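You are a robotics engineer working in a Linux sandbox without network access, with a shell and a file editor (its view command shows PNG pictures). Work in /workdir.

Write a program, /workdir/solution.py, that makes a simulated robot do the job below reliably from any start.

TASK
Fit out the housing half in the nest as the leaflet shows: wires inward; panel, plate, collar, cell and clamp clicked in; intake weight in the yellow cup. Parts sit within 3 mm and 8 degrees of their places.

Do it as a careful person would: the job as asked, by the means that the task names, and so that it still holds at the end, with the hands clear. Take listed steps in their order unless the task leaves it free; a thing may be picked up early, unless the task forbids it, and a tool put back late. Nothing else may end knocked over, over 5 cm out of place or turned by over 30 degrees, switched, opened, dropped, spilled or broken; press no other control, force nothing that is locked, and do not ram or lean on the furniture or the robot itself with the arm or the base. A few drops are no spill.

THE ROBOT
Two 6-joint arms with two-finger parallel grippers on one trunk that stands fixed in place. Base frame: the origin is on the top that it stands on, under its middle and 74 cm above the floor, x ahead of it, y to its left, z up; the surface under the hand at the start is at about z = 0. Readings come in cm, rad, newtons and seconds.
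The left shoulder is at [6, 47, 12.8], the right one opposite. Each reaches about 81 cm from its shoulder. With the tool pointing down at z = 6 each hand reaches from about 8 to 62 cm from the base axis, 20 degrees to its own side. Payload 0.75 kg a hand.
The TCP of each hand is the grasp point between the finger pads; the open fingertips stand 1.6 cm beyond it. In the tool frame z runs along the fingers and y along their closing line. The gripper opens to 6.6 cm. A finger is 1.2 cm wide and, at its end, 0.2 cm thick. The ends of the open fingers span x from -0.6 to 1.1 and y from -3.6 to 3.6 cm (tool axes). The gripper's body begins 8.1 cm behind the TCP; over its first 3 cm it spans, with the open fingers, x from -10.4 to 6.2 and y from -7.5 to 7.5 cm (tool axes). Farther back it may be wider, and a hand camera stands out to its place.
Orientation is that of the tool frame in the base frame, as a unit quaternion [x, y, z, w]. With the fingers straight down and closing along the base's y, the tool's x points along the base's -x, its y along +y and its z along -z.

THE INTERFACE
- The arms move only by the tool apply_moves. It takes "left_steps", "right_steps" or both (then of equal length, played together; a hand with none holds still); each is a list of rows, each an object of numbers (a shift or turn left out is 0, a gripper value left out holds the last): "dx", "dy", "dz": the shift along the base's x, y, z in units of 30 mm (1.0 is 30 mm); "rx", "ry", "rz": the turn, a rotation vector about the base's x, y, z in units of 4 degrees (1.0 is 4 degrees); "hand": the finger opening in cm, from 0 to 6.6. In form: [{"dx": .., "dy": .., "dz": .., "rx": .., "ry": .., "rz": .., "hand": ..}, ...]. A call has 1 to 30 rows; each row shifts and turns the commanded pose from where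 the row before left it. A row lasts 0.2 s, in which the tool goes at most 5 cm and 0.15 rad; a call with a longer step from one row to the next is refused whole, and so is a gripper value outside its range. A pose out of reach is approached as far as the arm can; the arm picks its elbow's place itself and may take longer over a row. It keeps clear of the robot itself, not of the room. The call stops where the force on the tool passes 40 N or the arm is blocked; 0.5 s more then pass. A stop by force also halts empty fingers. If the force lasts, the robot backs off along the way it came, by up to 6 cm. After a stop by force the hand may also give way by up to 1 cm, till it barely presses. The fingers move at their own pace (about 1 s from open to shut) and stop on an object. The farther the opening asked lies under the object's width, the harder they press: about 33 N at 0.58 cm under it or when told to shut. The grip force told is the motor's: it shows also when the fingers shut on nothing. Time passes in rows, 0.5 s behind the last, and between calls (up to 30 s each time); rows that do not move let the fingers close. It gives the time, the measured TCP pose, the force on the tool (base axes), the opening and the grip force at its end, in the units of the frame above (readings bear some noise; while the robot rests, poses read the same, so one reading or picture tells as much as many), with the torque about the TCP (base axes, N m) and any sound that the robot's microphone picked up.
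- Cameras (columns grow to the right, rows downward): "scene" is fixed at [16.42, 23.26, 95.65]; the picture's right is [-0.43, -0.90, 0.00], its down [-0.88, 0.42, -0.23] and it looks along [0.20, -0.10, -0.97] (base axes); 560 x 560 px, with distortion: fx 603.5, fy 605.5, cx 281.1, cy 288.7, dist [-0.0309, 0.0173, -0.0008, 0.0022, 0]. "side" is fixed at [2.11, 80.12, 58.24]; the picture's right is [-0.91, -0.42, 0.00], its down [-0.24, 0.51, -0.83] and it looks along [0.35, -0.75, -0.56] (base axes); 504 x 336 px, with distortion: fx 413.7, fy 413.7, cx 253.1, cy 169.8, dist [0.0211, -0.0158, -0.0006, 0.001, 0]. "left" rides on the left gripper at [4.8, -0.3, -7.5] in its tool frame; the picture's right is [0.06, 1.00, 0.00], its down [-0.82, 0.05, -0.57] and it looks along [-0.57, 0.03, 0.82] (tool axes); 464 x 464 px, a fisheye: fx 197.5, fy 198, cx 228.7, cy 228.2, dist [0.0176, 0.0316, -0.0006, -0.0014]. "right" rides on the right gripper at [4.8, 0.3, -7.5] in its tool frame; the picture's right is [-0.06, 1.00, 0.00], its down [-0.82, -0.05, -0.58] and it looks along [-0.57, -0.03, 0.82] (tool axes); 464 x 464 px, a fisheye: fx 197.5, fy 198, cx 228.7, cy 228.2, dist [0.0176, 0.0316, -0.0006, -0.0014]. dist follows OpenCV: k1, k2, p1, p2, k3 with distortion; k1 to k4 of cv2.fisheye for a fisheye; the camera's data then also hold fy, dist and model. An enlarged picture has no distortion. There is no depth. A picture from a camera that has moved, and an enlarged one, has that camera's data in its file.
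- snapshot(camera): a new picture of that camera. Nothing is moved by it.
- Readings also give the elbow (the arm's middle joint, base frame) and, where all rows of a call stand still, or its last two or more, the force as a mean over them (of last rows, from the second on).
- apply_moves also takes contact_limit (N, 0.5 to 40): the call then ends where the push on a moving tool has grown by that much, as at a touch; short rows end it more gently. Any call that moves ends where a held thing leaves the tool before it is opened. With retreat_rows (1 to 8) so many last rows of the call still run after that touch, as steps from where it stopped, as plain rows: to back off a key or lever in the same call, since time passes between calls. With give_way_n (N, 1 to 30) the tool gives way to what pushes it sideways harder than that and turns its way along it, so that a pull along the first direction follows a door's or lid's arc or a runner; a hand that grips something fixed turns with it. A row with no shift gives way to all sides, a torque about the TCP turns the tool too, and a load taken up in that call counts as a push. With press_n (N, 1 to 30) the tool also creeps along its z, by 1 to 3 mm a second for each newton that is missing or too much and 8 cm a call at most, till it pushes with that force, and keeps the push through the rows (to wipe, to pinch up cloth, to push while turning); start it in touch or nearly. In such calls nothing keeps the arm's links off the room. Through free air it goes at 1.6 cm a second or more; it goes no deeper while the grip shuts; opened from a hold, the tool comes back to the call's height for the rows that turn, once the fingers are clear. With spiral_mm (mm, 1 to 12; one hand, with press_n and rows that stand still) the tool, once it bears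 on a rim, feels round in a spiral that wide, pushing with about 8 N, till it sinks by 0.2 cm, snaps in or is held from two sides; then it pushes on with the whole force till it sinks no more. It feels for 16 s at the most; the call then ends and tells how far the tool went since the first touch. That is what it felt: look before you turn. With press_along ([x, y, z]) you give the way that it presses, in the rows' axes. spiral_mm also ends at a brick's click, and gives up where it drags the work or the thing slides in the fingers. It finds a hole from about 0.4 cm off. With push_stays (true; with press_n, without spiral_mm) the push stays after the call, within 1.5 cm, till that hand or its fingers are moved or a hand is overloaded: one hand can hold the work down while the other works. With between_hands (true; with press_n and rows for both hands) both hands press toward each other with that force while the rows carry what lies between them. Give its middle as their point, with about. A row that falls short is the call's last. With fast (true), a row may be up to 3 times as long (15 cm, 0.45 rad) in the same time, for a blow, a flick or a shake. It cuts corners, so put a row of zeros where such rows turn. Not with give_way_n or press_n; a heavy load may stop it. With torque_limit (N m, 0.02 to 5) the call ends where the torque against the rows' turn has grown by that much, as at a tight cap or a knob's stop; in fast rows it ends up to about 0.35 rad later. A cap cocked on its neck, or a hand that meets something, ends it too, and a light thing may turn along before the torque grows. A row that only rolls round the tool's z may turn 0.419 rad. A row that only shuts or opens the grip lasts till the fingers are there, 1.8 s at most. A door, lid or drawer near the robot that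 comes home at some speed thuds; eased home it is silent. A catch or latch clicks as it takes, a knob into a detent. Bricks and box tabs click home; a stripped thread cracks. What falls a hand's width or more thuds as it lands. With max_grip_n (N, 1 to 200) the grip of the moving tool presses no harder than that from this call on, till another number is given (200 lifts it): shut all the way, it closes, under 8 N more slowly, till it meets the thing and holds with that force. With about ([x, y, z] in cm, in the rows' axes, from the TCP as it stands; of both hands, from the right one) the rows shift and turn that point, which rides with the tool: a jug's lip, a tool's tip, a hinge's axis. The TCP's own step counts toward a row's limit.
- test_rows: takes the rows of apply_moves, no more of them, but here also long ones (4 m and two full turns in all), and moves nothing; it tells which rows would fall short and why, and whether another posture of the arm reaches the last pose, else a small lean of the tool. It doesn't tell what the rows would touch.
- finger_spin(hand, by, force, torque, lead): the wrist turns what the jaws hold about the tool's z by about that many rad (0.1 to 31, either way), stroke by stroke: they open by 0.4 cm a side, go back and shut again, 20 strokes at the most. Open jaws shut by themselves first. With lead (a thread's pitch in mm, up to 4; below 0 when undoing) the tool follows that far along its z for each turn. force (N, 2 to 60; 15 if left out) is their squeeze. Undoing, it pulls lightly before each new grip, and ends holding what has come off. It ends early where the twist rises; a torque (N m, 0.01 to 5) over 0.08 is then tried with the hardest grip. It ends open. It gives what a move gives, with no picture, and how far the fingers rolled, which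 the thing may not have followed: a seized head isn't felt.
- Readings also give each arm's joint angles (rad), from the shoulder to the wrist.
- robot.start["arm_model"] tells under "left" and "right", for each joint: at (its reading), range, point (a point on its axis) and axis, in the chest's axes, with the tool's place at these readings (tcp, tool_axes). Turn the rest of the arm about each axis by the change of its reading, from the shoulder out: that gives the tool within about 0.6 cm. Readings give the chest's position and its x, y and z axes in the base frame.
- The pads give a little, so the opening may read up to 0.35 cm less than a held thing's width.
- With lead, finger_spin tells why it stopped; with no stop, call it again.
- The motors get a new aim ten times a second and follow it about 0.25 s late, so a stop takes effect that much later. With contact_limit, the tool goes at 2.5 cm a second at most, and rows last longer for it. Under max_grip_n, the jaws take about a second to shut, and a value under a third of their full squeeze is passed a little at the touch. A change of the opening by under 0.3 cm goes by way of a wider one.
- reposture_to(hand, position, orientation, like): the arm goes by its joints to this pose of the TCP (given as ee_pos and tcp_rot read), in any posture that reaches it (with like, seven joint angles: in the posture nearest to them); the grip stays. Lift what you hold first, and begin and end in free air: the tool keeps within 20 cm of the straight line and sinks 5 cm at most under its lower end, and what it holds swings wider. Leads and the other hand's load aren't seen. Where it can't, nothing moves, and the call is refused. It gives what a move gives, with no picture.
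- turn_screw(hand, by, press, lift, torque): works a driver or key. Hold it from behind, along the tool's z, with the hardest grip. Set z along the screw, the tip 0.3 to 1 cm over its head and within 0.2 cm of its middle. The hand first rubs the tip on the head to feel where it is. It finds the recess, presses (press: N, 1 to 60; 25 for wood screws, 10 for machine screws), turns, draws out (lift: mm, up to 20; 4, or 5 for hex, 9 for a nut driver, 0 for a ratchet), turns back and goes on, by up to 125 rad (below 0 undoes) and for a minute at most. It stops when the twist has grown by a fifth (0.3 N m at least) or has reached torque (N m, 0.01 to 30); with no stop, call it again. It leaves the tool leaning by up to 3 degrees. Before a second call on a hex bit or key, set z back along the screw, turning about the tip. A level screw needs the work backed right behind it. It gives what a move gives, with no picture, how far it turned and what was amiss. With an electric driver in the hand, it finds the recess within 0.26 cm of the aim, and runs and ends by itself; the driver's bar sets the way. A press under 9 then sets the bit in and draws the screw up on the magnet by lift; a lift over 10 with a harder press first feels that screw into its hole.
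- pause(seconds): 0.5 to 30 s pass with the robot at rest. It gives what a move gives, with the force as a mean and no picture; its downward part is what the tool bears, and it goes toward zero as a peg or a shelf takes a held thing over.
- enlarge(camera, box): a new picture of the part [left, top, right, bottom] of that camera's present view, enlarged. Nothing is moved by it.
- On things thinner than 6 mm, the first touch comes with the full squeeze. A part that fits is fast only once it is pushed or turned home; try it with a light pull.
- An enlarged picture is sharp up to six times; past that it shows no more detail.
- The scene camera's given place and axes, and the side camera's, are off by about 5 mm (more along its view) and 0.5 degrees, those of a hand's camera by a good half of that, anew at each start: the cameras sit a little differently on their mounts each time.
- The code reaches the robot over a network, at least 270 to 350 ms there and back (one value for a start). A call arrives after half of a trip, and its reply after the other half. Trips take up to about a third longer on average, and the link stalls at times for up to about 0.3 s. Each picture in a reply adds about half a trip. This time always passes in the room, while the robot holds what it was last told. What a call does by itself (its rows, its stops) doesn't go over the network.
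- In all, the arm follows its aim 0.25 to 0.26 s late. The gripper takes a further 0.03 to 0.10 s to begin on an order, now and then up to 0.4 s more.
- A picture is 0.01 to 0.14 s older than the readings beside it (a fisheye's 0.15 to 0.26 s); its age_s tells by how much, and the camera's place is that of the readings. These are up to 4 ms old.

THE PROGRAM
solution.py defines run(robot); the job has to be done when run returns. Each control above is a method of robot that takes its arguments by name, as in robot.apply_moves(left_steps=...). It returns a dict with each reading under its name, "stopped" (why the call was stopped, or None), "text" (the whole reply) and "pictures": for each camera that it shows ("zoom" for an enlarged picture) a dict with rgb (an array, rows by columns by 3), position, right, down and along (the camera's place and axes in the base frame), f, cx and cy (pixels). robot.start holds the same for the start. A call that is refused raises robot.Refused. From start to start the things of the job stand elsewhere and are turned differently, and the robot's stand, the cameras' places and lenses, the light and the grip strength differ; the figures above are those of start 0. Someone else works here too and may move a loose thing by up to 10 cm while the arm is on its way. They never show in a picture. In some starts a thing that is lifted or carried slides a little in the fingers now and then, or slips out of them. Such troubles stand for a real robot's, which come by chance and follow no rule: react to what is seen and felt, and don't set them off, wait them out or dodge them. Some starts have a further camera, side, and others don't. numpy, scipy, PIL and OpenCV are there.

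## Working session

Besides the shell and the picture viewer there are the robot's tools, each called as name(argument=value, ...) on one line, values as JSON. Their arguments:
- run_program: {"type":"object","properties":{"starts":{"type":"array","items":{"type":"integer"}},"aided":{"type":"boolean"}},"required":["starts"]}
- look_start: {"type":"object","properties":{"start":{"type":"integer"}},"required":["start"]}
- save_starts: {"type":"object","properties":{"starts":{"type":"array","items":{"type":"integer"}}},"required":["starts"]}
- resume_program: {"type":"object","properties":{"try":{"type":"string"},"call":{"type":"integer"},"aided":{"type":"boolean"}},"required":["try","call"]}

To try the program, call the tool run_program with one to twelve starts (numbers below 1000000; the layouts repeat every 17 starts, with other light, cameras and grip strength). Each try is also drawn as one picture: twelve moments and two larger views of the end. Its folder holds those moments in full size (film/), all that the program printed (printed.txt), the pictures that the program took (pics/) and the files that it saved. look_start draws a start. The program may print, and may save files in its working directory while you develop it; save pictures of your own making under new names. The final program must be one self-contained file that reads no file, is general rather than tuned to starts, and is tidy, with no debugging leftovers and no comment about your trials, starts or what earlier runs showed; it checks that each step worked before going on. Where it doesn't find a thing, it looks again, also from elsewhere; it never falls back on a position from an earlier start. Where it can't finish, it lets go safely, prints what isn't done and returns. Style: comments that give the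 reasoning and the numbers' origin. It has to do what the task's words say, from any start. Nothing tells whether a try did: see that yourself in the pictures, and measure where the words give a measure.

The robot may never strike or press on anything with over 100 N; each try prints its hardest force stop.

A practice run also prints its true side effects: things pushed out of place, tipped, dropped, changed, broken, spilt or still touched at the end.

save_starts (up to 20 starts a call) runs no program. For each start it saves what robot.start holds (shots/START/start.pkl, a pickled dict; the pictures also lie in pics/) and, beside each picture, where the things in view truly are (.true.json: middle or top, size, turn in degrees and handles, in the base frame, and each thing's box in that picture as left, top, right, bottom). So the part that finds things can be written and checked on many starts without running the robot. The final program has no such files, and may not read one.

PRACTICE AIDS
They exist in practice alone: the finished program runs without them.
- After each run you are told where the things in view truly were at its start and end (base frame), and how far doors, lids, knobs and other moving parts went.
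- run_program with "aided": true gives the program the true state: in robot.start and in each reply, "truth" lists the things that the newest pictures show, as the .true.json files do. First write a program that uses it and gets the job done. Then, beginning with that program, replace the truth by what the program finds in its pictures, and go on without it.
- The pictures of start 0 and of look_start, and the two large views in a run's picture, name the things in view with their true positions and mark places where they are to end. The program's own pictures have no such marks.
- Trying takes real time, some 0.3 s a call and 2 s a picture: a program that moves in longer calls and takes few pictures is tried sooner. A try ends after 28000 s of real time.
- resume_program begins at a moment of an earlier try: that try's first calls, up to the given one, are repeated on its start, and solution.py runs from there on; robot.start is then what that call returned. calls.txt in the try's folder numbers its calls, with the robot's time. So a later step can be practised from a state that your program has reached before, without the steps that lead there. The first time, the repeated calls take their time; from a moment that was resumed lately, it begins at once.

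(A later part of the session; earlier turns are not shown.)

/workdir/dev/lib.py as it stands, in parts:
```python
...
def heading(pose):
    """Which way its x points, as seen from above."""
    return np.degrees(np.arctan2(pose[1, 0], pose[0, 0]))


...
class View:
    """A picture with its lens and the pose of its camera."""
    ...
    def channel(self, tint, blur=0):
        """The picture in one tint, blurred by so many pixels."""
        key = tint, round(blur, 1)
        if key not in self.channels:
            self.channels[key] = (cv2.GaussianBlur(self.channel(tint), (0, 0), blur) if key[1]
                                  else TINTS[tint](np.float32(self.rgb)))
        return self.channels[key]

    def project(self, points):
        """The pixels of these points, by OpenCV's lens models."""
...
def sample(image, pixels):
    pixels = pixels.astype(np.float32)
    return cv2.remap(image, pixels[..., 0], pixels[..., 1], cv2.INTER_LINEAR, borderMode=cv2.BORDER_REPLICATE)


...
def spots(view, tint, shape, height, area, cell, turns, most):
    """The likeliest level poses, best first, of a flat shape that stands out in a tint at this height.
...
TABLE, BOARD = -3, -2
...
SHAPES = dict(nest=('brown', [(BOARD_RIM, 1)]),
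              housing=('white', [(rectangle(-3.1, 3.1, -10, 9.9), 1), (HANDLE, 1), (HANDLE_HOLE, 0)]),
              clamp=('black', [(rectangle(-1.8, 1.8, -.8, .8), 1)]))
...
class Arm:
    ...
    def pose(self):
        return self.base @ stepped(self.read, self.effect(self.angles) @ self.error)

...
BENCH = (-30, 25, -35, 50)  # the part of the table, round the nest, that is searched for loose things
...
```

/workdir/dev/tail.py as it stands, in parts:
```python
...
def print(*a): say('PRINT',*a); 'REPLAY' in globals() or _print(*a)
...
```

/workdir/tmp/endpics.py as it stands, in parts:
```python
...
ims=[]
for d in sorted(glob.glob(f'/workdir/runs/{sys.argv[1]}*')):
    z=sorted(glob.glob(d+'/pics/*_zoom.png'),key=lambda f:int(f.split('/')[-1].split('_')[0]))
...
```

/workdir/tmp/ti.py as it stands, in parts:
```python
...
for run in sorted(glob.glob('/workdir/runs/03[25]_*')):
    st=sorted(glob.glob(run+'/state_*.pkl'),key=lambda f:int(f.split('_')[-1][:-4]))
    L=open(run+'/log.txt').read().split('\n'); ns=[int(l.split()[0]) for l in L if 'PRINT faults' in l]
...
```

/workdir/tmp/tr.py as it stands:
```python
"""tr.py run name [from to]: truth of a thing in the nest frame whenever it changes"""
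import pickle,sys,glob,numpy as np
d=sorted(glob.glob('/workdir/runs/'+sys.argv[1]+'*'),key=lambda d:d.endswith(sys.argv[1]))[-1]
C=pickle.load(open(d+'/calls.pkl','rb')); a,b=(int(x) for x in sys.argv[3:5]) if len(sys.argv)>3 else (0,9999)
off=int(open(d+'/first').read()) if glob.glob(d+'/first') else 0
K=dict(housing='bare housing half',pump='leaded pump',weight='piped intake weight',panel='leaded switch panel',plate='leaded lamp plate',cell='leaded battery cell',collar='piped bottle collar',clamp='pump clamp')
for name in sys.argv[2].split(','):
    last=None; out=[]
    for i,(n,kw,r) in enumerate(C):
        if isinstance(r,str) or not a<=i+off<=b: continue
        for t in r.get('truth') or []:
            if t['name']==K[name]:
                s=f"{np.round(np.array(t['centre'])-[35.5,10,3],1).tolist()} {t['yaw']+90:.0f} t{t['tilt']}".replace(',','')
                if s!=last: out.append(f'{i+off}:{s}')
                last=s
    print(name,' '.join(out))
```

View /workdir/tmp/m2.png

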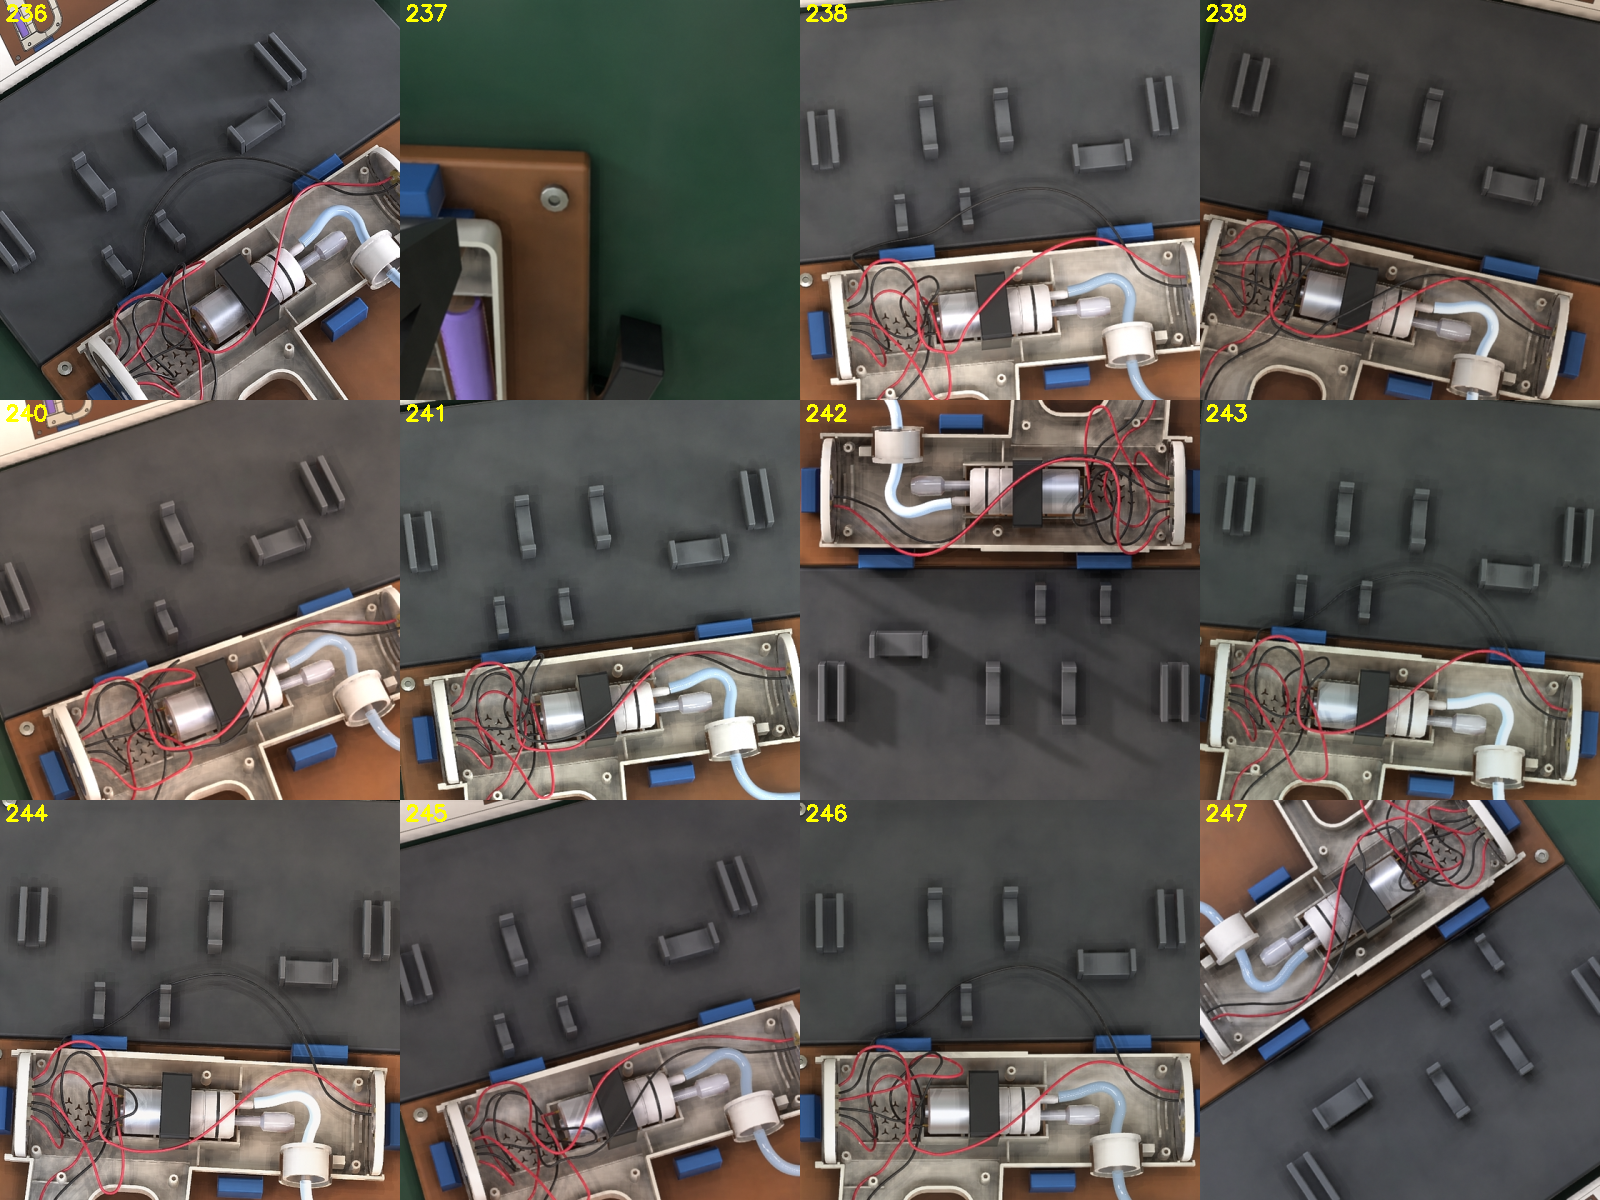

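```bash
cd /workdir && cat src/b_vision.py | sed -n 1,110p; ls runs/057_start236/pics | tail -14; cat PL; ls dev tmp | head -120
```

```text
# ---------------------------------------------------------------- seeing
# A thing is found by laying the edges of its model over the pictures. Each edge names a tint: a measure
# of colour that is greater on its inner side than on its outer side.
def blackness(rgb):
    """Black is dark and has no hue, while the mat is as dark but green, in the shade too. Red against blue counts
    less, for a warm or cool cast shifts it. Past 85, about where the mat lies, all is equally far from black."""
    red, green, blue = cv2.split(cv2.GaussianBlur(rgb, (0, 0), .7))
    grey = (red + green + blue) / 3
    return -np.minimum(np.hypot(250 * (green - grey), 55 * (red - blue)) / (grey + 15) + grey / 2, 85)


def mix(*weights):
    return lambda rgb: rgb @ np.float32(weights)


TINTS = dict(blue=mix(-1, 0, 1), brown=mix(1, -.5, -.5), yellow=mix(0, 1, -1), dark=mix(-.5, -.5, 0), black=blackness,
             white=lambda rgb: rgb.min(2), grey=lambda rgb: -np.ptp(rgb, axis=2),
             purple=lambda rgb: np.maximum(rgb[..., 2] - rgb[..., 1], 0),
             red=lambda rgb: np.minimum(mix(1, -3, 2)(rgb), mix(1, 0, -1)(rgb)))
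STEP = 25  # grey levels; no edge counts for more, so that many fair edges outweigh a few glaring ones
Edges = namedtuple('Edges', 'points normals tints names')
# The things named may move together, by a twist in the frame `pivot` that has the covariance `spread`.
Freedom = namedtuple('Freedom', 'names pivot spread')
Match = namedtuple('Match', 'poses shares counts moves spreads')


class View:
    """A picture with its lens and the pose of its camera."""

    def __init__(self, picture):
        self.rgb = picture['rgb']
        self.focal = np.array([picture['f'], picture.get('fy', picture['f'])])
        self.centre = np.array([picture['cx'], picture['cy']])
        self.dist = picture.get('dist')
        self.fisheye = picture.get('model') == 'fisheye'
        u, _, v = np.linalg.svd(np.column_stack([picture[k] for k in ('right', 'down', 'along')]))
        self.told = self.pose = frame(u @ v, picture['position'])
        self.hiders = []  # (model, pose) of things that only stand in the way
        self.channels = {}

    def channel(self, tint, blur=0):
        """The picture in one tint, blurred by so many pixels."""
        key = tint, round(blur, 1)
        if key not in self.channels:
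            self.channels[key] = (cv2.GaussianBlur(self.channel(tint), (0, 0), blur) if key[1]
                                  else TINTS[tint](np.float32(self.rgb)))
        return self.channels[key]

    def project(self, points):
        """The pixels of these points, by OpenCV's lens models."""
        seen, k = put(inv(self.pose), points), self.dist
        if self.fisheye:
            radius = np.hypot(seen[..., 0], seen[..., 1]) + 1e-9
            angle = np.arctan2(radius, seen[..., 2])
            flat = seen[..., :2] * (angle * np.polyval([*k[3::-1], 1], angle ** 2) / radius)[..., None]
        else:
            flat = seen[..., :2] / np.maximum(seen[..., 2:], 1e-2)
            if k is not None:
                x, y = flat[..., 0], flat[..., 1]
                r2 = x * x + y * y
                gain = np.polyval([k[4], k[1], k[0], 1], r2)
                flat = np.stack([x * gain + 2 * k[2] * x * y + k[3] * (r2 + 2 * x * x),
                                 y * gain + 2 * k[3] * x * y + k[2] * (r2 + 2 * y * y)], -1)
        return flat * self.focal + self.centre

    def shows(self, pixels):
        inside = ((pixels > 4) & (pixels < np.array(self.rgb.shape[1::-1]) - 5)).all(-1)
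        # A fisheye's picture is a disc that just fits the frame.
        return inside & (not self.fisheye or np.linalg.norm(pixels - self.centre, axis=-1) < .475 * len(self.rgb))

    def scale(self, points):
        """Pixels for a centimetre at these points."""
        return self.focal[0] / np.median(np.linalg.norm(np.atleast_2d(points) - self.pose[:3, 3], axis=1))


def sample(image, pixels):
    pixels = pixels.astype(np.float32)
    return cv2.remap(image, pixels[..., 0], pixels[..., 1], cv2.INTER_LINEAR, borderMode=cv2.BORDER_REPLICATE)


def along_path(path, eye, spacing, least):
    """Points on a path that look evenly spread from the eye, and its direction at each."""
    legs = np.diff(path, axis=0)
    run = np.r_[0, np.cumsum(np.linalg.norm(np.cross(legs, unit(path[1:] - eye)), axis=1) + 1e-9)]
    count = max(int(run[-1] / spacing), least)
    at = (np.arange(count) + .5) * run[-1] / count
    leg = np.searchsorted(run, at) - 1
    return path[leg] + legs[leg] * ((at - run[leg]) / np.diff(run)[leg])[:, None], unit(legs[leg])


class Body:
    """A convex piece. With a tint, its outline is an edge where `keep` says so. It hides what is behind it,
    and, unless it is hollow, what is in it."""

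    def __init__(self, corners, tint=None, keep=None, hollow=False):
        self.corners, self.tint, self.keep, self.hollow = np.asarray(corners, float), tint, keep, hollow
        self.planes = np.unique(ConvexHull(self.corners).equations.round(5), axis=0)
        self.middle = self.corners.mean(0)

    def edge(self, eye, spacing):
        """Points on the outline, with its direction, the way out, and whether each counts."""
        rays = self.corners - eye
        ahead = unit(self.middle - eye)
        across = np.linalg.svd(ahead[None])[2][1:]
        flat = rays @ across.T / np.maximum(rays @ ahead, 1e-2)[:, None]
        rim = cv2.convexHull(np.float32(1000 * flat), returnPoints=False)[:, 0]
        points, tangent = along_path(self.corners[np.r_[rim, rim[0]]], eye, spacing, 8)
        outward = unit(np.cross(tangent, points - eye))
261_zoom.json
261_zoom.png
262_zoom.json
262_zoom.png
263_zoom.json
263_zoom.png
264_zoom.json
264_zoom.png
265_scene.json
265_scene.png
266_zoom.json
266_zoom.png
267_zoom.json
267_zoom.png
#!/bin/bash
# PL run name from to: recovery log with truth
d=$(ls -d /workdir/runs/$1 2>/dev/null || ls -d /workdir/runs/$1* | head -1)
awk -v a=${3:-0} -v b=${4:-9999} '$1>=a && $1<=b' $d/log.txt | grep -E "PRINT|plan |fingers|press|v2 .*$2|REFUSED" | sed 's/  */ /g; s/\[ /[/g; s/ \]/]/g; s/PRINT //; s/ | nest \([0-9.]*\)\/.*/ n\1/; s/housing [0-9.]*\/[0-9]* \[[^]]*\] | //; s/\([0-9]\.[0-9]\)[0-9]\([] ]\)/\1\2/g; s/fit [0-9]* v2 //' | cut -c1-120
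python3 /workdir/tmp/tr.py $(basename $d) $2 ${3:-0} ${4:-9999} | fold -w 2000 | cut -c1-${5:-900}
dev:
ba.py
cam.py
edge.py
fit_finger.py
fit_house.py
fit_nest.py
fit_nest2.py
lib.py
m_house.py
m_nest.py
probe_lib.py
replay.py
tail.py
util.py

tmp:
a.png
arm0.py
b.png
bw.py
c.png
cellz.py
cp.py
cue.py
cue2.py
cue3.py
cue_033_start10_197.pkl
cue_033_start10_252.pkl
cue_033_start10_297.pkl
cue_033_start8_186.pkl
drops.py
dumpfits.py
dv.py
e.py
e1.py
e2.py
e3.py
e4.py
e5.py
e6.py
ed.py
endpics.py
ends.py
exp1.py
exp2.py
exp3.py
f17.pkl
f18.pkl
face.py
face2.py
face3.py
face_044_start213.pkl
face_044_start215.pkl
face_044_start221.pkl
face_045_start224.pkl
face_045_start225.pkl
face_045_start226.pkl
face_045_start227.pkl
face_045_start228.pkl
face_045_start229.pkl
face_045_start230.pkl
face_045_start231.pkl
face_045_start232.pkl
face_045_start235.pkl
far.py
fits_034_start12_pump.pkl
fits_034_start15_pump.pkl
fits_034_start2_pump.pkl
fits_034_start5_pump.pkl
hid.py
hid2.py
house.pkl
hs.py
hseq.py
jl.py
lane.py
lay.py
lay0.png
lay1.png
lay2.png
lift.py
lown.py
m.png
m1.png
m2.png
m3.png
main.py
main_mishap.py
main_resume_wires.py
mont.py
o1.py
o2.py
o3.py
off.py
ortho.py
pl1.py
ps.py
reach.py
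res.py
rim.py
roll.py
roll2.py
roll3.py
roll4.py
rolls.pkl
solution_047.py
solution_v1.py
sweep.py
t1.py
t2.py
t3.py
t4.py
t5.py
t6.py
t7.py
t8.py
tc.py
tf.py
ti.py
```

```bash
cd /workdir && cat dev/replay.py; cat tmp/dumpfits.py; cat tmp/rim.py | head -30
```

```text
"""replay.py run_folder [--new] fit_ids... : replays a run offline (with the code it used, or the present solution.py) and draws fits"""
import sys; sys.path.insert(0,'/workdir/dev')
from util import *
def replay(run,new=False,upto=None):
    calls=pickle.load(open(run+'/calls.pkl','rb'))
    g={'__name__':'sol','REPLAY':1}; exec(compile(open('/workdir/solution.py' if new else run+'/solution.py').read(),'sol','exec'),g)
    files=sorted((f for f in glob.glob(run+'/pics/*.png') if '/000_' not in f),key=lambda f:int(f.split('/')[-1].split('_')[0]))
    pc=[i for i,c in enumerate(calls) if i and not isinstance(c[2],str) and c[2]['pictures']]; where=dict(zip(pc,files)); g['WHERE']=where
    def fill(i,r):
        r=dict(r); r['pictures']={k:dict(p) for k,p in r['pictures'].items()}
        for k,p in r['pictures'].items(): p['rgb']=cv2.imread(where[i] if i else f'{run}/pics/000_{k}.png')[:,:,::-1].copy()
        return r
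    class Refused(Exception): pass
    class Stop(BaseException): pass
    class R:
        replay=True; start=fill(0,calls[0][2])
        def __getattr__(s,name):
            if name=='Refused': return Refused
            if name=='calls': return [(0,0,calls[min(g['N'][0],len(calls)-1)][2])]
            def call(**kw):
                g['N'][0]+=1; i=g['N'][0]
                if i>=len(calls) or calls[i][0]!=name or (upto is not None and len(g['FITS'])>upto): raise Stop
                if isinstance(calls[i][2],str): raise Refused(calls[i][2])
                return fill(i,calls[i][2])
            return call
    try: g['run'](R())
    except Stop: pass
    return g
def draw(g,ids,S=1):
    ims=[]
    for i in ids:
        if i[0]=='c':
            im=cv2.imread(g['WHERE'][int(i[1:])])[::-1,::-1,::-1].copy(); cv2.putText(im,i,(4,14),0,.5,(255,255,0),1); ims.append(im); continue
        i,_,k=str(i).partition('.'); n,name,views,things=g['FITS'][int(i)]
        for v in (views if not k else [views[int(k)]]):
            im=cv2.resize(v.rgb,None,fx=S,fy=S,interpolation=cv2.INTER_CUBIC); e=g['edges_of'](v,things,4)
            for u in (v.project(e.points)+.5)*S-.5: cv2.circle(im,(int(round(u[0]*16)),int(round(u[1]*16))),16,(255,0,255),-1,cv2.LINE_AA,4)
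            im=im[::-1,::-1].copy(); cv2.putText(im,f'{i} {name} c{n}',(4,14),0,.5,(255,255,0),1); ims.append(im)
    montage('/workdir/tmp/m.png',ims,min(3,len(ims)),520)
if __name__=='__main__':
    a=sys.argv[2:]; new='--new' in a; ids=[x for x in a if x[0]!='-']
    run=sys.argv[1].rstrip('/'); run=sorted(glob.glob('/workdir/runs/*'))[-1] if run=='.' else sorted(glob.glob(f'/workdir/runs/{run}*'),key=len)[0]
    g=replay(run,new,max([int(x.split('.')[0]) for x in ids if x[0]!='c']+[-1]) if ids else None)
    if ids: draw(g,ids,2)
    if '--log' in a: print('\n'.join(g['LOG']))
import sys; sys.path.insert(0,'/workdir/dev')
import replay as RP, pickle
run,name=sys.argv[1:3]
g=RP.replay('/workdir/runs/'+run)
out={}
for n,names,views,poses in g['FITS']:
    if name in names.split(',') and len(views)>1:
        vs=[]
        for v in views:
            d=dict(v.__dict__); d['channels']={}; d['hiders']=[(next(k for k,m in g['MODELS'].items() if m is mod),p) for mod,p in v.hiders]; vs.append(d)
        out.setdefault(n,[]).append((vs,poses))
pickle.dump(out,open(f'/workdir/tmp/fits_{run}_{name}.pkl','wb')); print(run,list(out))
import sys,re; sys.path.insert(0,'/workdir/tmp'); from bw import *
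def dips(v,H):
    ys=np.arange(-9,-2,.04)
    rim=sample(v.channel('white'),v.project(put(H,[[[3.01,y,0] for y in ys]])))
    c=cv2.morphologyEx(rim,cv2.MORPH_CLOSE,np.ones((1,9))); r=(1-rim/c)[0]
    pk=[i for i in range(1,len(r)-1) if r[i]>.15 and r[i]>=r[i-1] and r[i]>r[i+1]]
    return int(np.median(rim)),[(round(float(ys[i]),1),round(float(r[i]),2)) for i in pk]
def hp(d):
    s=[l for l in open(d+'/log.txt') if ' v3 housing' in l and 'weight' in l]
    if not s: return None
    g=np.array(re.search(r'housing \S+ \[([^\]]*)\]',s[-1]).group(1).split(),float); return shift(*g[:3])@turn('z',g[5])
if __name__=='__main__':
  for d in sorted(glob.glob('/workdir/runs/04[45]*')):
    z=sorted(glob.glob(d+'/pics/*_zoom.png'),key=lambda f:int(f.split('/')[-1].split('_')[0]))
    if hp(d) is not None: v=view(z[-2],st(d)['scene_pose']); print(d[-3:],dips(v,hp(d)),dips(v,st(d)['poses']['housing']))
  S=st('/workdir/runs/044_start223')
  for r in('049','050','051','052','054','055'):
    z=sorted(glob.glob(f'/workdir/runs/{r}*/pics/*_zoom.png')); print(r,dips(view(z[-4 if r=='050' else -1],S['scene_pose']),S['poses']['housing']))
```

```bash
cd /workdir && cat > tmp/wv.py <<'E'
import sys,glob,pickle,re; sys.path.insert(0,'/workdir/dev')
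from lib import *
np.set_printoptions(precision=2,suppress=True,linewidth=200)
def load(run):
    calls=pickle.load(open(run+'/calls.pkl','rb'))
    files=sorted((f for f in glob.glob(run+'/pics/*.png') if '/000_' not in f),key=lambda f:int(f.split('/')[-1].split('_')[0]))
    pc=[i for i,c in enumerate(calls) if i and not isinstance(c[2],str) and c[2]['pictures']]; where=dict(zip(pc,files))
    def view(i):
        p=dict(list(calls[i][2]['pictures'].values())[0]); p['rgb']=cv2.imread(where[i])[:,:,::-1].copy(); return View(p)
    return view
def state(run,k=-1): return pickle.load(open(sorted(glob.glob(run+'/state_*.pkl'),key=lambda f:int(f.split('_')[-1][:-4]))[k],'rb'))[2]
def strays(run):
    view=load(run); out=[]
    for l in open(run+'/log.txt'):
        if ' stray ' in l:
            v=view(int(l.split()[0])); v.pose=state(run)['scene_pose']; out.append(v)
    return out
def ortho(v,x0,x1,y0,y1,z,res,img=None):
    xs,ys=np.arange(x1,x0,-res),np.arange(y1,y0,-res)
    plan=np.stack(np.broadcast_arrays(xs[:,None],ys[None],z),-1)
    return sample(v.rgb if img is None else img,v.project(plan))
if __name__=='__main__':
    ims=[]
    for d in sorted(glob.glob(f'/workdir/runs/{sys.argv[1]}*')):
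        s=strays(d)
        if s:
            im=ortho(s[int(sys.argv[2])],2,10,-9,9,-1.2,1/30)[:,:,::-1]; im=np.uint8(255*(im/255)**.6); im=np.uint8(np.clip((im-60.)*1.7,0,255)).copy()
            cv2.putText(im,d[-3:]+str(s[0].pose[:2,3].round()),(4,18),0,.6,(0,255,255),2); ims.append(im)
    while len(ims)%3: ims.append(0*ims[0])
    cv2.imwrite('/workdir/tmp/m.png',np.vstack([np.hstack(ims[i:i+3]) for i in range(0,len(ims),3)]))
E
python3 tmp/wv.py 057 0
```

```text
(no output)
```

View /workdir/tmp/m.png

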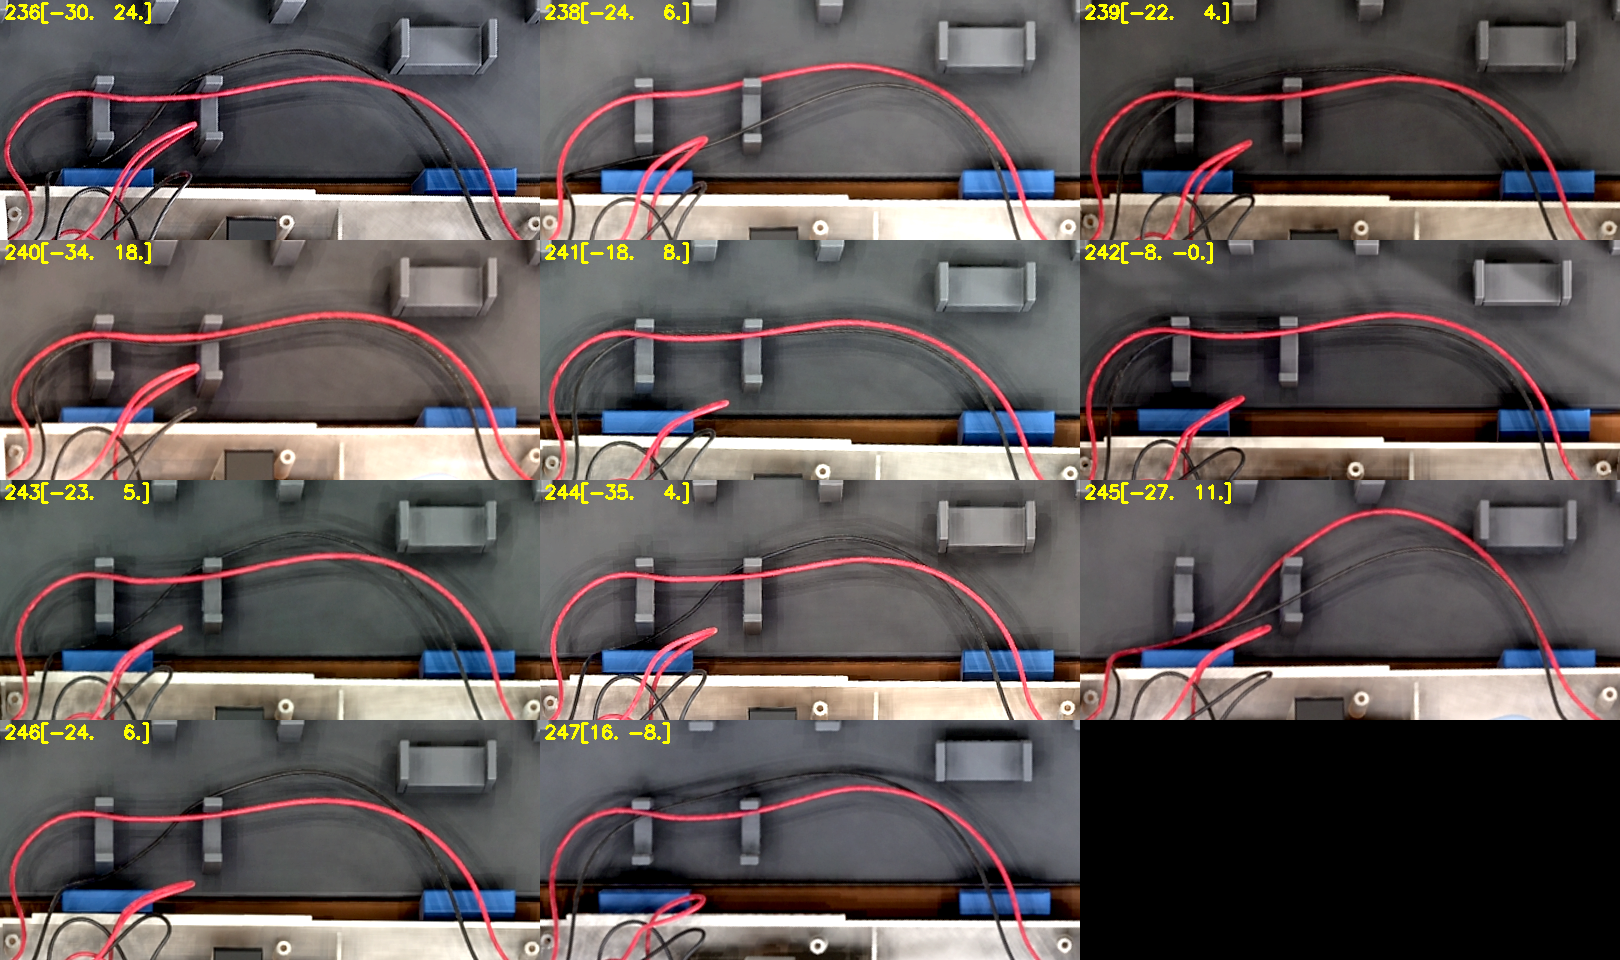

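```bash
cd /workdir && python3 tmp/tr.py 057_start241 housing 150 230 | cut -c1-700; cat > tmp/stop.py <<'E'
import sys; sys.path.insert(0,'/workdir/tmp'); from wv import *
for d in sorted(glob.glob(f'/workdir/runs/{sys.argv[1]}*')):
    out=[]
    for v in strays(d)[:3]:
        r=[]
        for x in (3.85,4.05):
            ys=np.arange(-7.8,-5.19,.04)
            b=sample(v.channel('blue',.7),v.project(np.array([[[x,y,-.54] for y in ys]])))[0]
            r.append(b.min()/np.median(b))
        out.append(f'{np.median(b):3.0f} {r[0]:5.2f} {r[1]:5.2f}')
    print(d[-3:],' | '.join(out))
E
python3 tmp/stop.py 057
```

```text
housing 150:[-5.9 0.1 -1.0] 0 t0 165:[-6.0 0.1 -1.0] 0 t0 198:[-6.0 0.1 -0.8] -1 t2 199:[-6.1 0.1 -1.0] -1 t0 211:[-6.1 0.0 -0.6] -1 t5 212:[-6.1 0.0 -1.0] -1 t0 226:[-6.0 0.0 -1.0] 0 t0 227:[-6.1 0.1 -1.0] 0 t0 228:[-6.0 0.0 -0.7] 0 t0 230:[-6.0 -0.1 -0.9] 0 t0
236  65 -1.17 -1.11 |  78  0.14  0.14 |  78  0.14  0.14
237 
238  91 -1.01 -1.10 |  93  0.17  0.15 |  93  0.18  0.16
239  54 -1.36 -1.63 |  67  0.97  0.96 |  67  0.95  0.97
240  60 -1.74 -1.86 |  74  0.99  0.96 |  74  0.99  0.97
241  82 -1.00 -1.10 | 105  0.97  0.96 | 105  0.98  0.95
242  59 -1.54 -1.60 |  72  0.83  0.82 |  72  0.83  0.82
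243  61 -1.32 -1.58 |  64 -1.32  0.17 |  64 -1.33  0.18
244  73 -1.45 -1.48 |  85  0.16  0.15 |  85  0.16  0.14
245  66 -1.30 -1.27 |  67 -1.12 -1.12 |  80  0.99  0.97
246  73 -1.27 -1.38 |  83  0.20  0.15 |  84  0.20  0.16
247  73 -1.44 -1.08 |  95  0.99  0.98 |  95  0.99  0.99
```

```bash
cd /workdir && sed -n 110,337p src/b_vision.py | grep -n -A42 -E '^def (spots|hunt|fit_best)' | cut -d- -f2- | head -110
```

```text
120:def hunt(views, name, guesses, shifts, grain):
    """Guesses at a thing's pose, each after the shift (in the first camera's axes) that suits the views best,
    in the order of their merit. Dividing by the root of the count is fair to long and short outlines."""
    axes, ranked = views[0].pose[:3, :3], []
    for guess in guesses:
        scores, counts = zip(*(evidence(view, {name: guess}, frame(axes), shifts, grain) for view in views))
        score = np.sum(scores, axis=0) / np.sqrt(sum(counts) + 1)
        ranked.append((score.max(), shift(*axes @ shifts[score.argmax(), :3]) @ guess))
    return [pose for _, pose in sorted(ranked, key=lambda entry: -entry[0])]


def lattice(spans, steps):
    """All twists within +-spans, at these steps."""
    axes = [np.arange(-round(span / step), round(span / step) + 1) * step for span, step in zip(spans, steps)]
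    return np.stack(np.meshgrid(*axes), -1).reshape(-1, 6)


def fit(views, poses, freedoms, reaches, moves=None):
    """Move the things, as their freedoms allow, till their edges lie on those of the views. `reaches` are the
    ever shorter distances (cm) at which edges are sought. A thing's share is that of its edges that agree."""
    def placed(moves):
        now = dict(poses)
        for (names, pivot, _), move in zip(freedoms, moves):
            now.update({name: pivot @ twist(move) @ inv(pivot) @ now[name] for name in names})
        return now

    moves = np.zeros((len(freedoms), 6)) if moves is None else np.array(moves)
    stiffness = block_diag(*(np.linalg.inv(freedom.spread) for freedom in freedoms))
    for reach in reaches:
        then, marks = placed(moves), []
        for view in views:
            edges = edges_of(view, then, 4)
            if len(edges.points):
                scale = view.scale(edges.points)
                pixels = np.clip(reach * scale, 2, 30)
                marks.append((view, edges, scale, pixels, *nearest_steps(view, edges, pixels)))
        for _ in range(3):
            now, information, pull = placed(moves), stiffness.copy(), stiffness @ moves.ravel()
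            agreeing, expected = Counter(), Counter()
            for view, edges, scale, pixels, hits, weight in marks:
                points = edges.points.copy()
                for name in poses:
                    points[edges.names == name] = put(now[name] @ inv(then[name]), points[edges.names == name])
-
187:def fit_best(views, name, guesses, spread, reaches):
    """One thing's pose and share, from the guess that ends best: most edges that agree, and few that do not.
    The spread is about the thing's own origin, in the outer axes."""
    matches = [fit(views, {name: pose}, [Freedom([name], shift(*pose[:3, 3]), spread)], reaches) for pose in guesses]
    best = max(matches, key=lambda match: match.counts[name] * match.shares[name] ** 2)
    return best.poses[name], best.shares[name]


def spread_of(cm, degrees):
    """The covariance of a twist with these standard deviations."""
    return np.diag(np.r_[np.broadcast_to(cm, 3), np.radians(np.broadcast_to(degrees, 3))] ** 2)


200:def spots(view, tint, shape, height, area, cell, turns, most):
    """The likeliest level poses, best first, of a flat shape that stands out in a tint at this height.
    `shape` lists polygons, each with 1 (solid) or 0 (a hole); `area` is (x0, x1, y0, y1)."""
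    xs, ys = np.arange(area[0], area[1], cell), np.arange(area[2], area[3], cell)
    plan = np.stack(np.broadcast_arrays(xs[None], ys[:, None], height), -1)
    pixels = view.project(plan)
    image = sample(view.channel(tint, .4 * cell * view.scale(plan[len(ys) // 2, len(xs) // 2])), pixels)
    half = int(max(np.linalg.norm(polygon, axis=1).max() for polygon, _ in shape) / cell) + 5
    best, best_turn = np.full(image.shape, -np.inf), np.zeros(image.shape)
    for degrees in turns:
        mask = np.zeros((2 * half + 1,) * 2, np.uint8)
        for polygon, solid in shape:
            corners = np.array(polygon) @ turn('z', degrees)[:2, :2].T / cell + half
            cv2.fillPoly(mask, [np.int32(16 * corners)], solid, shift=4)
        band = cv2.dilate(mask, np.ones((7, 7), np.uint8)) - mask
        means = [np.float32(part / part.sum()) for part in (mask, band)]
        inner, outer = (cv2.filter2D(image, -1, mean) for mean in means)
        # Contrast over the unevenness within and around (at least the grain's 5 grey levels): a stray bright
        # thing then scores low.
        uneven = sum(cv2.filter2D(image ** 2, -1, mean) for mean in means) - inner ** 2 - outer ** 2
        score = (inner - outer) / np.sqrt(np.maximum(uneven, 0) + 25)
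        best_turn[score > best], best = degrees, np.maximum(score, best)
    best[~view.shows(pixels)] = -np.inf
    found = []
    for _ in range(most):
        row, column = np.unravel_index(best.argmax(), best.shape)
        found.append(shift(xs[column], ys[row], height) @ turn('z', best_turn[row, column]))
        best[np.hypot(xs - xs[column], (ys - ys[row])[:, None]) < .5 * half * cell] = -np.inf
    return found
```

```bash
cd /workdir && for d in runs/057_*; do n=$(grep -m1 'STEP tuck_wires' $d/log.txt | awk '{print $1}'); [ -n "$n" ] && echo -n "${d: -3} from $n " && python3 tmp/tr.py $(basename $d) housing $n $((n+16)) | cut -c1-260; done; python3 - <<'E'
import pickle
C=pickle.load(open('/workdir/runs/057_start241/calls.pkl','rb'))
for i in range(207,214):
    r=C[i][2]; print(i,C[i][0],r.get('left_ee_pos'),r.get('left_ft_force'),r.get('heard'),[(t['name'],t['centre'],t.get('size')) for t in r.get('truth') or [] if 'wire' in t['name']])
E
```

```text
236 from 207 housing 207:[-5.9 0.1 -1.0] -1 t0
238 from 199 housing 199:[-6.0 0.1 -1.0] 0 t0 210:[-6.1 0.0 -1.0] 0 t0
239 from 283 housing 283:[-6.0 0.1 -1.0] 0 t0
240 from 205 housing 205:[-5.8 -0.1 -1.0] 0 t0
241 from 200 housing 200:[-6.1 0.1 -1.0] -1 t0 211:[-6.1 0.0 -0.6] -1 t5 212:[-6.1 0.0 -1.0] -1 t0
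242 from 271 housing 271:[-6.0 0.1 -1.0] 0 t0 281:[-6.1 0.0 -1.0] -1 t0 282:[-6.1 -0.1 -0.6] 0 t6 283:[-6.0 0.0 -1.0] 0 t0
243 from 215 housing 215:[-6.0 0.0 -1.0] 0 t0 226:[-6.1 -0.1 -1.0] 0 t0 227:[-6.0 -0.1 -1.0] 0 t0
244 from 300 housing 300:[-6.1 0.1 -1.0] 0 t0 310:[-6.1 0.0 -1.0] -1 t0
245 from 385 housing 385:[-5.8 0.0 -1.0] 1 t0 395:[-5.9 -0.1 -1.0] 1 t0 396:[-6.0 -0.2 -0.6] 1 t6 397:[-5.9 -0.1 -1.0] 1 t0
246 from 220 housing 220:[-6.0 0.1 -1.0] 0 t0
247 from 263 housing 263:[-5.7 0.0 -1.0] 0 t0 272:[-5.8 0.0 -1.0] 0 t0 273:[-6.0 -0.1 -1.0] 0 t0 274:[-6.0 -0.2 -0.6] 0 t5 275:[-6.0 -0.1 -1.0] 0 t0
207 apply_moves [42.02, 14.06, 2.95] [-0.5, -0.6, -2.6] None [('red lamp wire', [40.4, 10.9, 2.5], None), ('black lamp wire', [40.0, 10.7, 2.7], None), ('red motor wire', [37.6, 15.2, 4.0], None), ('black motor wire', [36.4, 15.5, 3.6], None), ('black cell wire', [34.3, 16.6, 2.8], None), ('red cell wire', [33.7, 17.1, 2.7], None)]
208 apply_moves [42.01, 14.02, 2.99] [-1.0, 0.0, 0.1] None [('red lamp wire', [40.4, 10.9, 2.5], None), ('black lamp wire', [39.9, 10.7, 2.6], None), ('red motor wire', [37.7, 15.3, 4.1], None), ('black motor wire', [36.4, 15.5, 3.6], None), ('black cell wire', [34.3, 16.6, 2.8], None), ('red cell wire', [33.7, 17.1, 2.7], None)]
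209 apply_moves [32.31, 14.46, 5.53] [6.9, -6.2, 0.1] None [('red motor wire', [34.9, 15.2, 3.8], None), ('black cell wire', [34.3, 16.6, 2.9], None), ('red cell wire', [33.6, 17.1, 2.8], None), ('black motor wire', [36.2, 15.4, 3.8], None), ('red lamp wire', [35.7, 11.2, 4.0], None), ('black lamp wire', [35.4, 10.9, 3.9], None)]
210 apply_moves [32.58, 14.75, 5.52] [0.8, 1.0, 0.1] None [('red motor wire', [33.9, 15.4, 3.8], None), ('black cell wire', [34.2, 16.6, 2.9], None), ('red cell wire', [33.6, 17.1, 2.8], None), ('black motor wire', [35.9, 15.5, 3.9], None), ('black lamp wire', [35.8, 11.0, 4.0], None), ('red lamp wire', [36.2, 11.1, 4.0], None)]
211 apply_moves [32.78, 15.15, 9.45] [1.5, 0.1, -8.5] None [('red motor wire', [33.8, 15.5, 6.1], None), ('black motor wire', [36.0, 15.4, 5.1], None), ('black cell wire', [34.1, 16.5, 4.1], None), ('red cell wire', [33.5, 17.0, 4.0], None), ('red lamp wire', [36.2, 10.9, 5.1], None), ('black lamp wire', [36.1, 10.7, 4.9], None)]
212 apply_moves [32.87, 16.4, 12.75] [1.4, -0.7, -8.2] None [('red motor wire', [34.0, 15.6, 4.4], None), ('black motor wire', [36.4, 15.6, 3.7], None), ('black cell wire', [34.3, 16.8, 2.8], None), ('red cell wire', [33.7, 17.2, 2.7], None), ('red lamp wire', [36.3, 11.1, 4.0], None), ('black lamp wire', [36.3, 10.9, 4.0], None)]
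213 apply_moves [17.19, 62.93, 30.65] [-3.8, -4.6, -7.9] None []
```

```bash
cd /workdir && cat > tmp/cl.py <<'E'
import sys; sys.path.insert(0,'/workdir/tmp'); from wv import *
d='/workdir/runs/057_start237'; view=load(d); S=state(d)
C=pickle.load(open(d+'/calls.pkl','rb'))
print([(i,C[i][0],C[i][1].get('camera')) for i in range(113,122)])
i=[i for i in range(113,122) if C[i][0]=='snapshot' and C[i][1]['camera']=='scene'][0]
v=view(i); v.pose=S['scene_pose']; print(v.pose[:3,3])
for p in spots(v,*SHAPES['clamp'],TABLE+2,BENCH,.2,range(-90,90,10),24): print(p[:2,3],round(heading(p)),end='; ')
a=ortho(v,-20,5,5,30,-1,.05)[:,:,::-1]; b=np.uint8(np.clip(-3*ortho(v,-20,5,5,30,-1,.05,v.channel('black')),0,255))
cv2.imwrite('/workdir/tmp/m.png',np.hstack([a,cv2.merge([b]*3)]))
E
python3 tmp/cl.py
```

```text
[(113, 'enlarge', 'left'), (114, 'apply_moves', None), (115, 'apply_moves', None), (116, 'apply_moves', None), (117, 'snapshot', 'scene'), (118, 'enlarge', 'scene'), (119, 'enlarge', 'scene'), (120, 'enlarge', 'scene'), (121, 'test_rows', None)]
[-18.52  -0.29  91.54]
[-7.6 13.4] -20; [22.8 22.8] 80; [24.8 17.8] -90; [6.4 5.8] 0; [2.2 1.8] -90; [ 20.8 -26. ] -90; [-0.4  5.2] 0; [11.8 11.2] 0; [10.   6.8] 30; [-30.   -8.6] -80; [ 2.2 -0.2] -90; [7.8 6. ] 10; [ -8.  -26.4] 70; [ -8.6 -22.8] 0; [4.6 2.2] -90; [ -0.6 -24.4] -30; [21.4 30.8] 20; [10.2 11.2] 0; [21.  -4.2] -90; [ 21.8 -20.6] -10; [5.6 3.2] 0; [-17.    5.4] -90; [  0.8 -21.4] 0; [-11.8 -17.4] 0; 
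```

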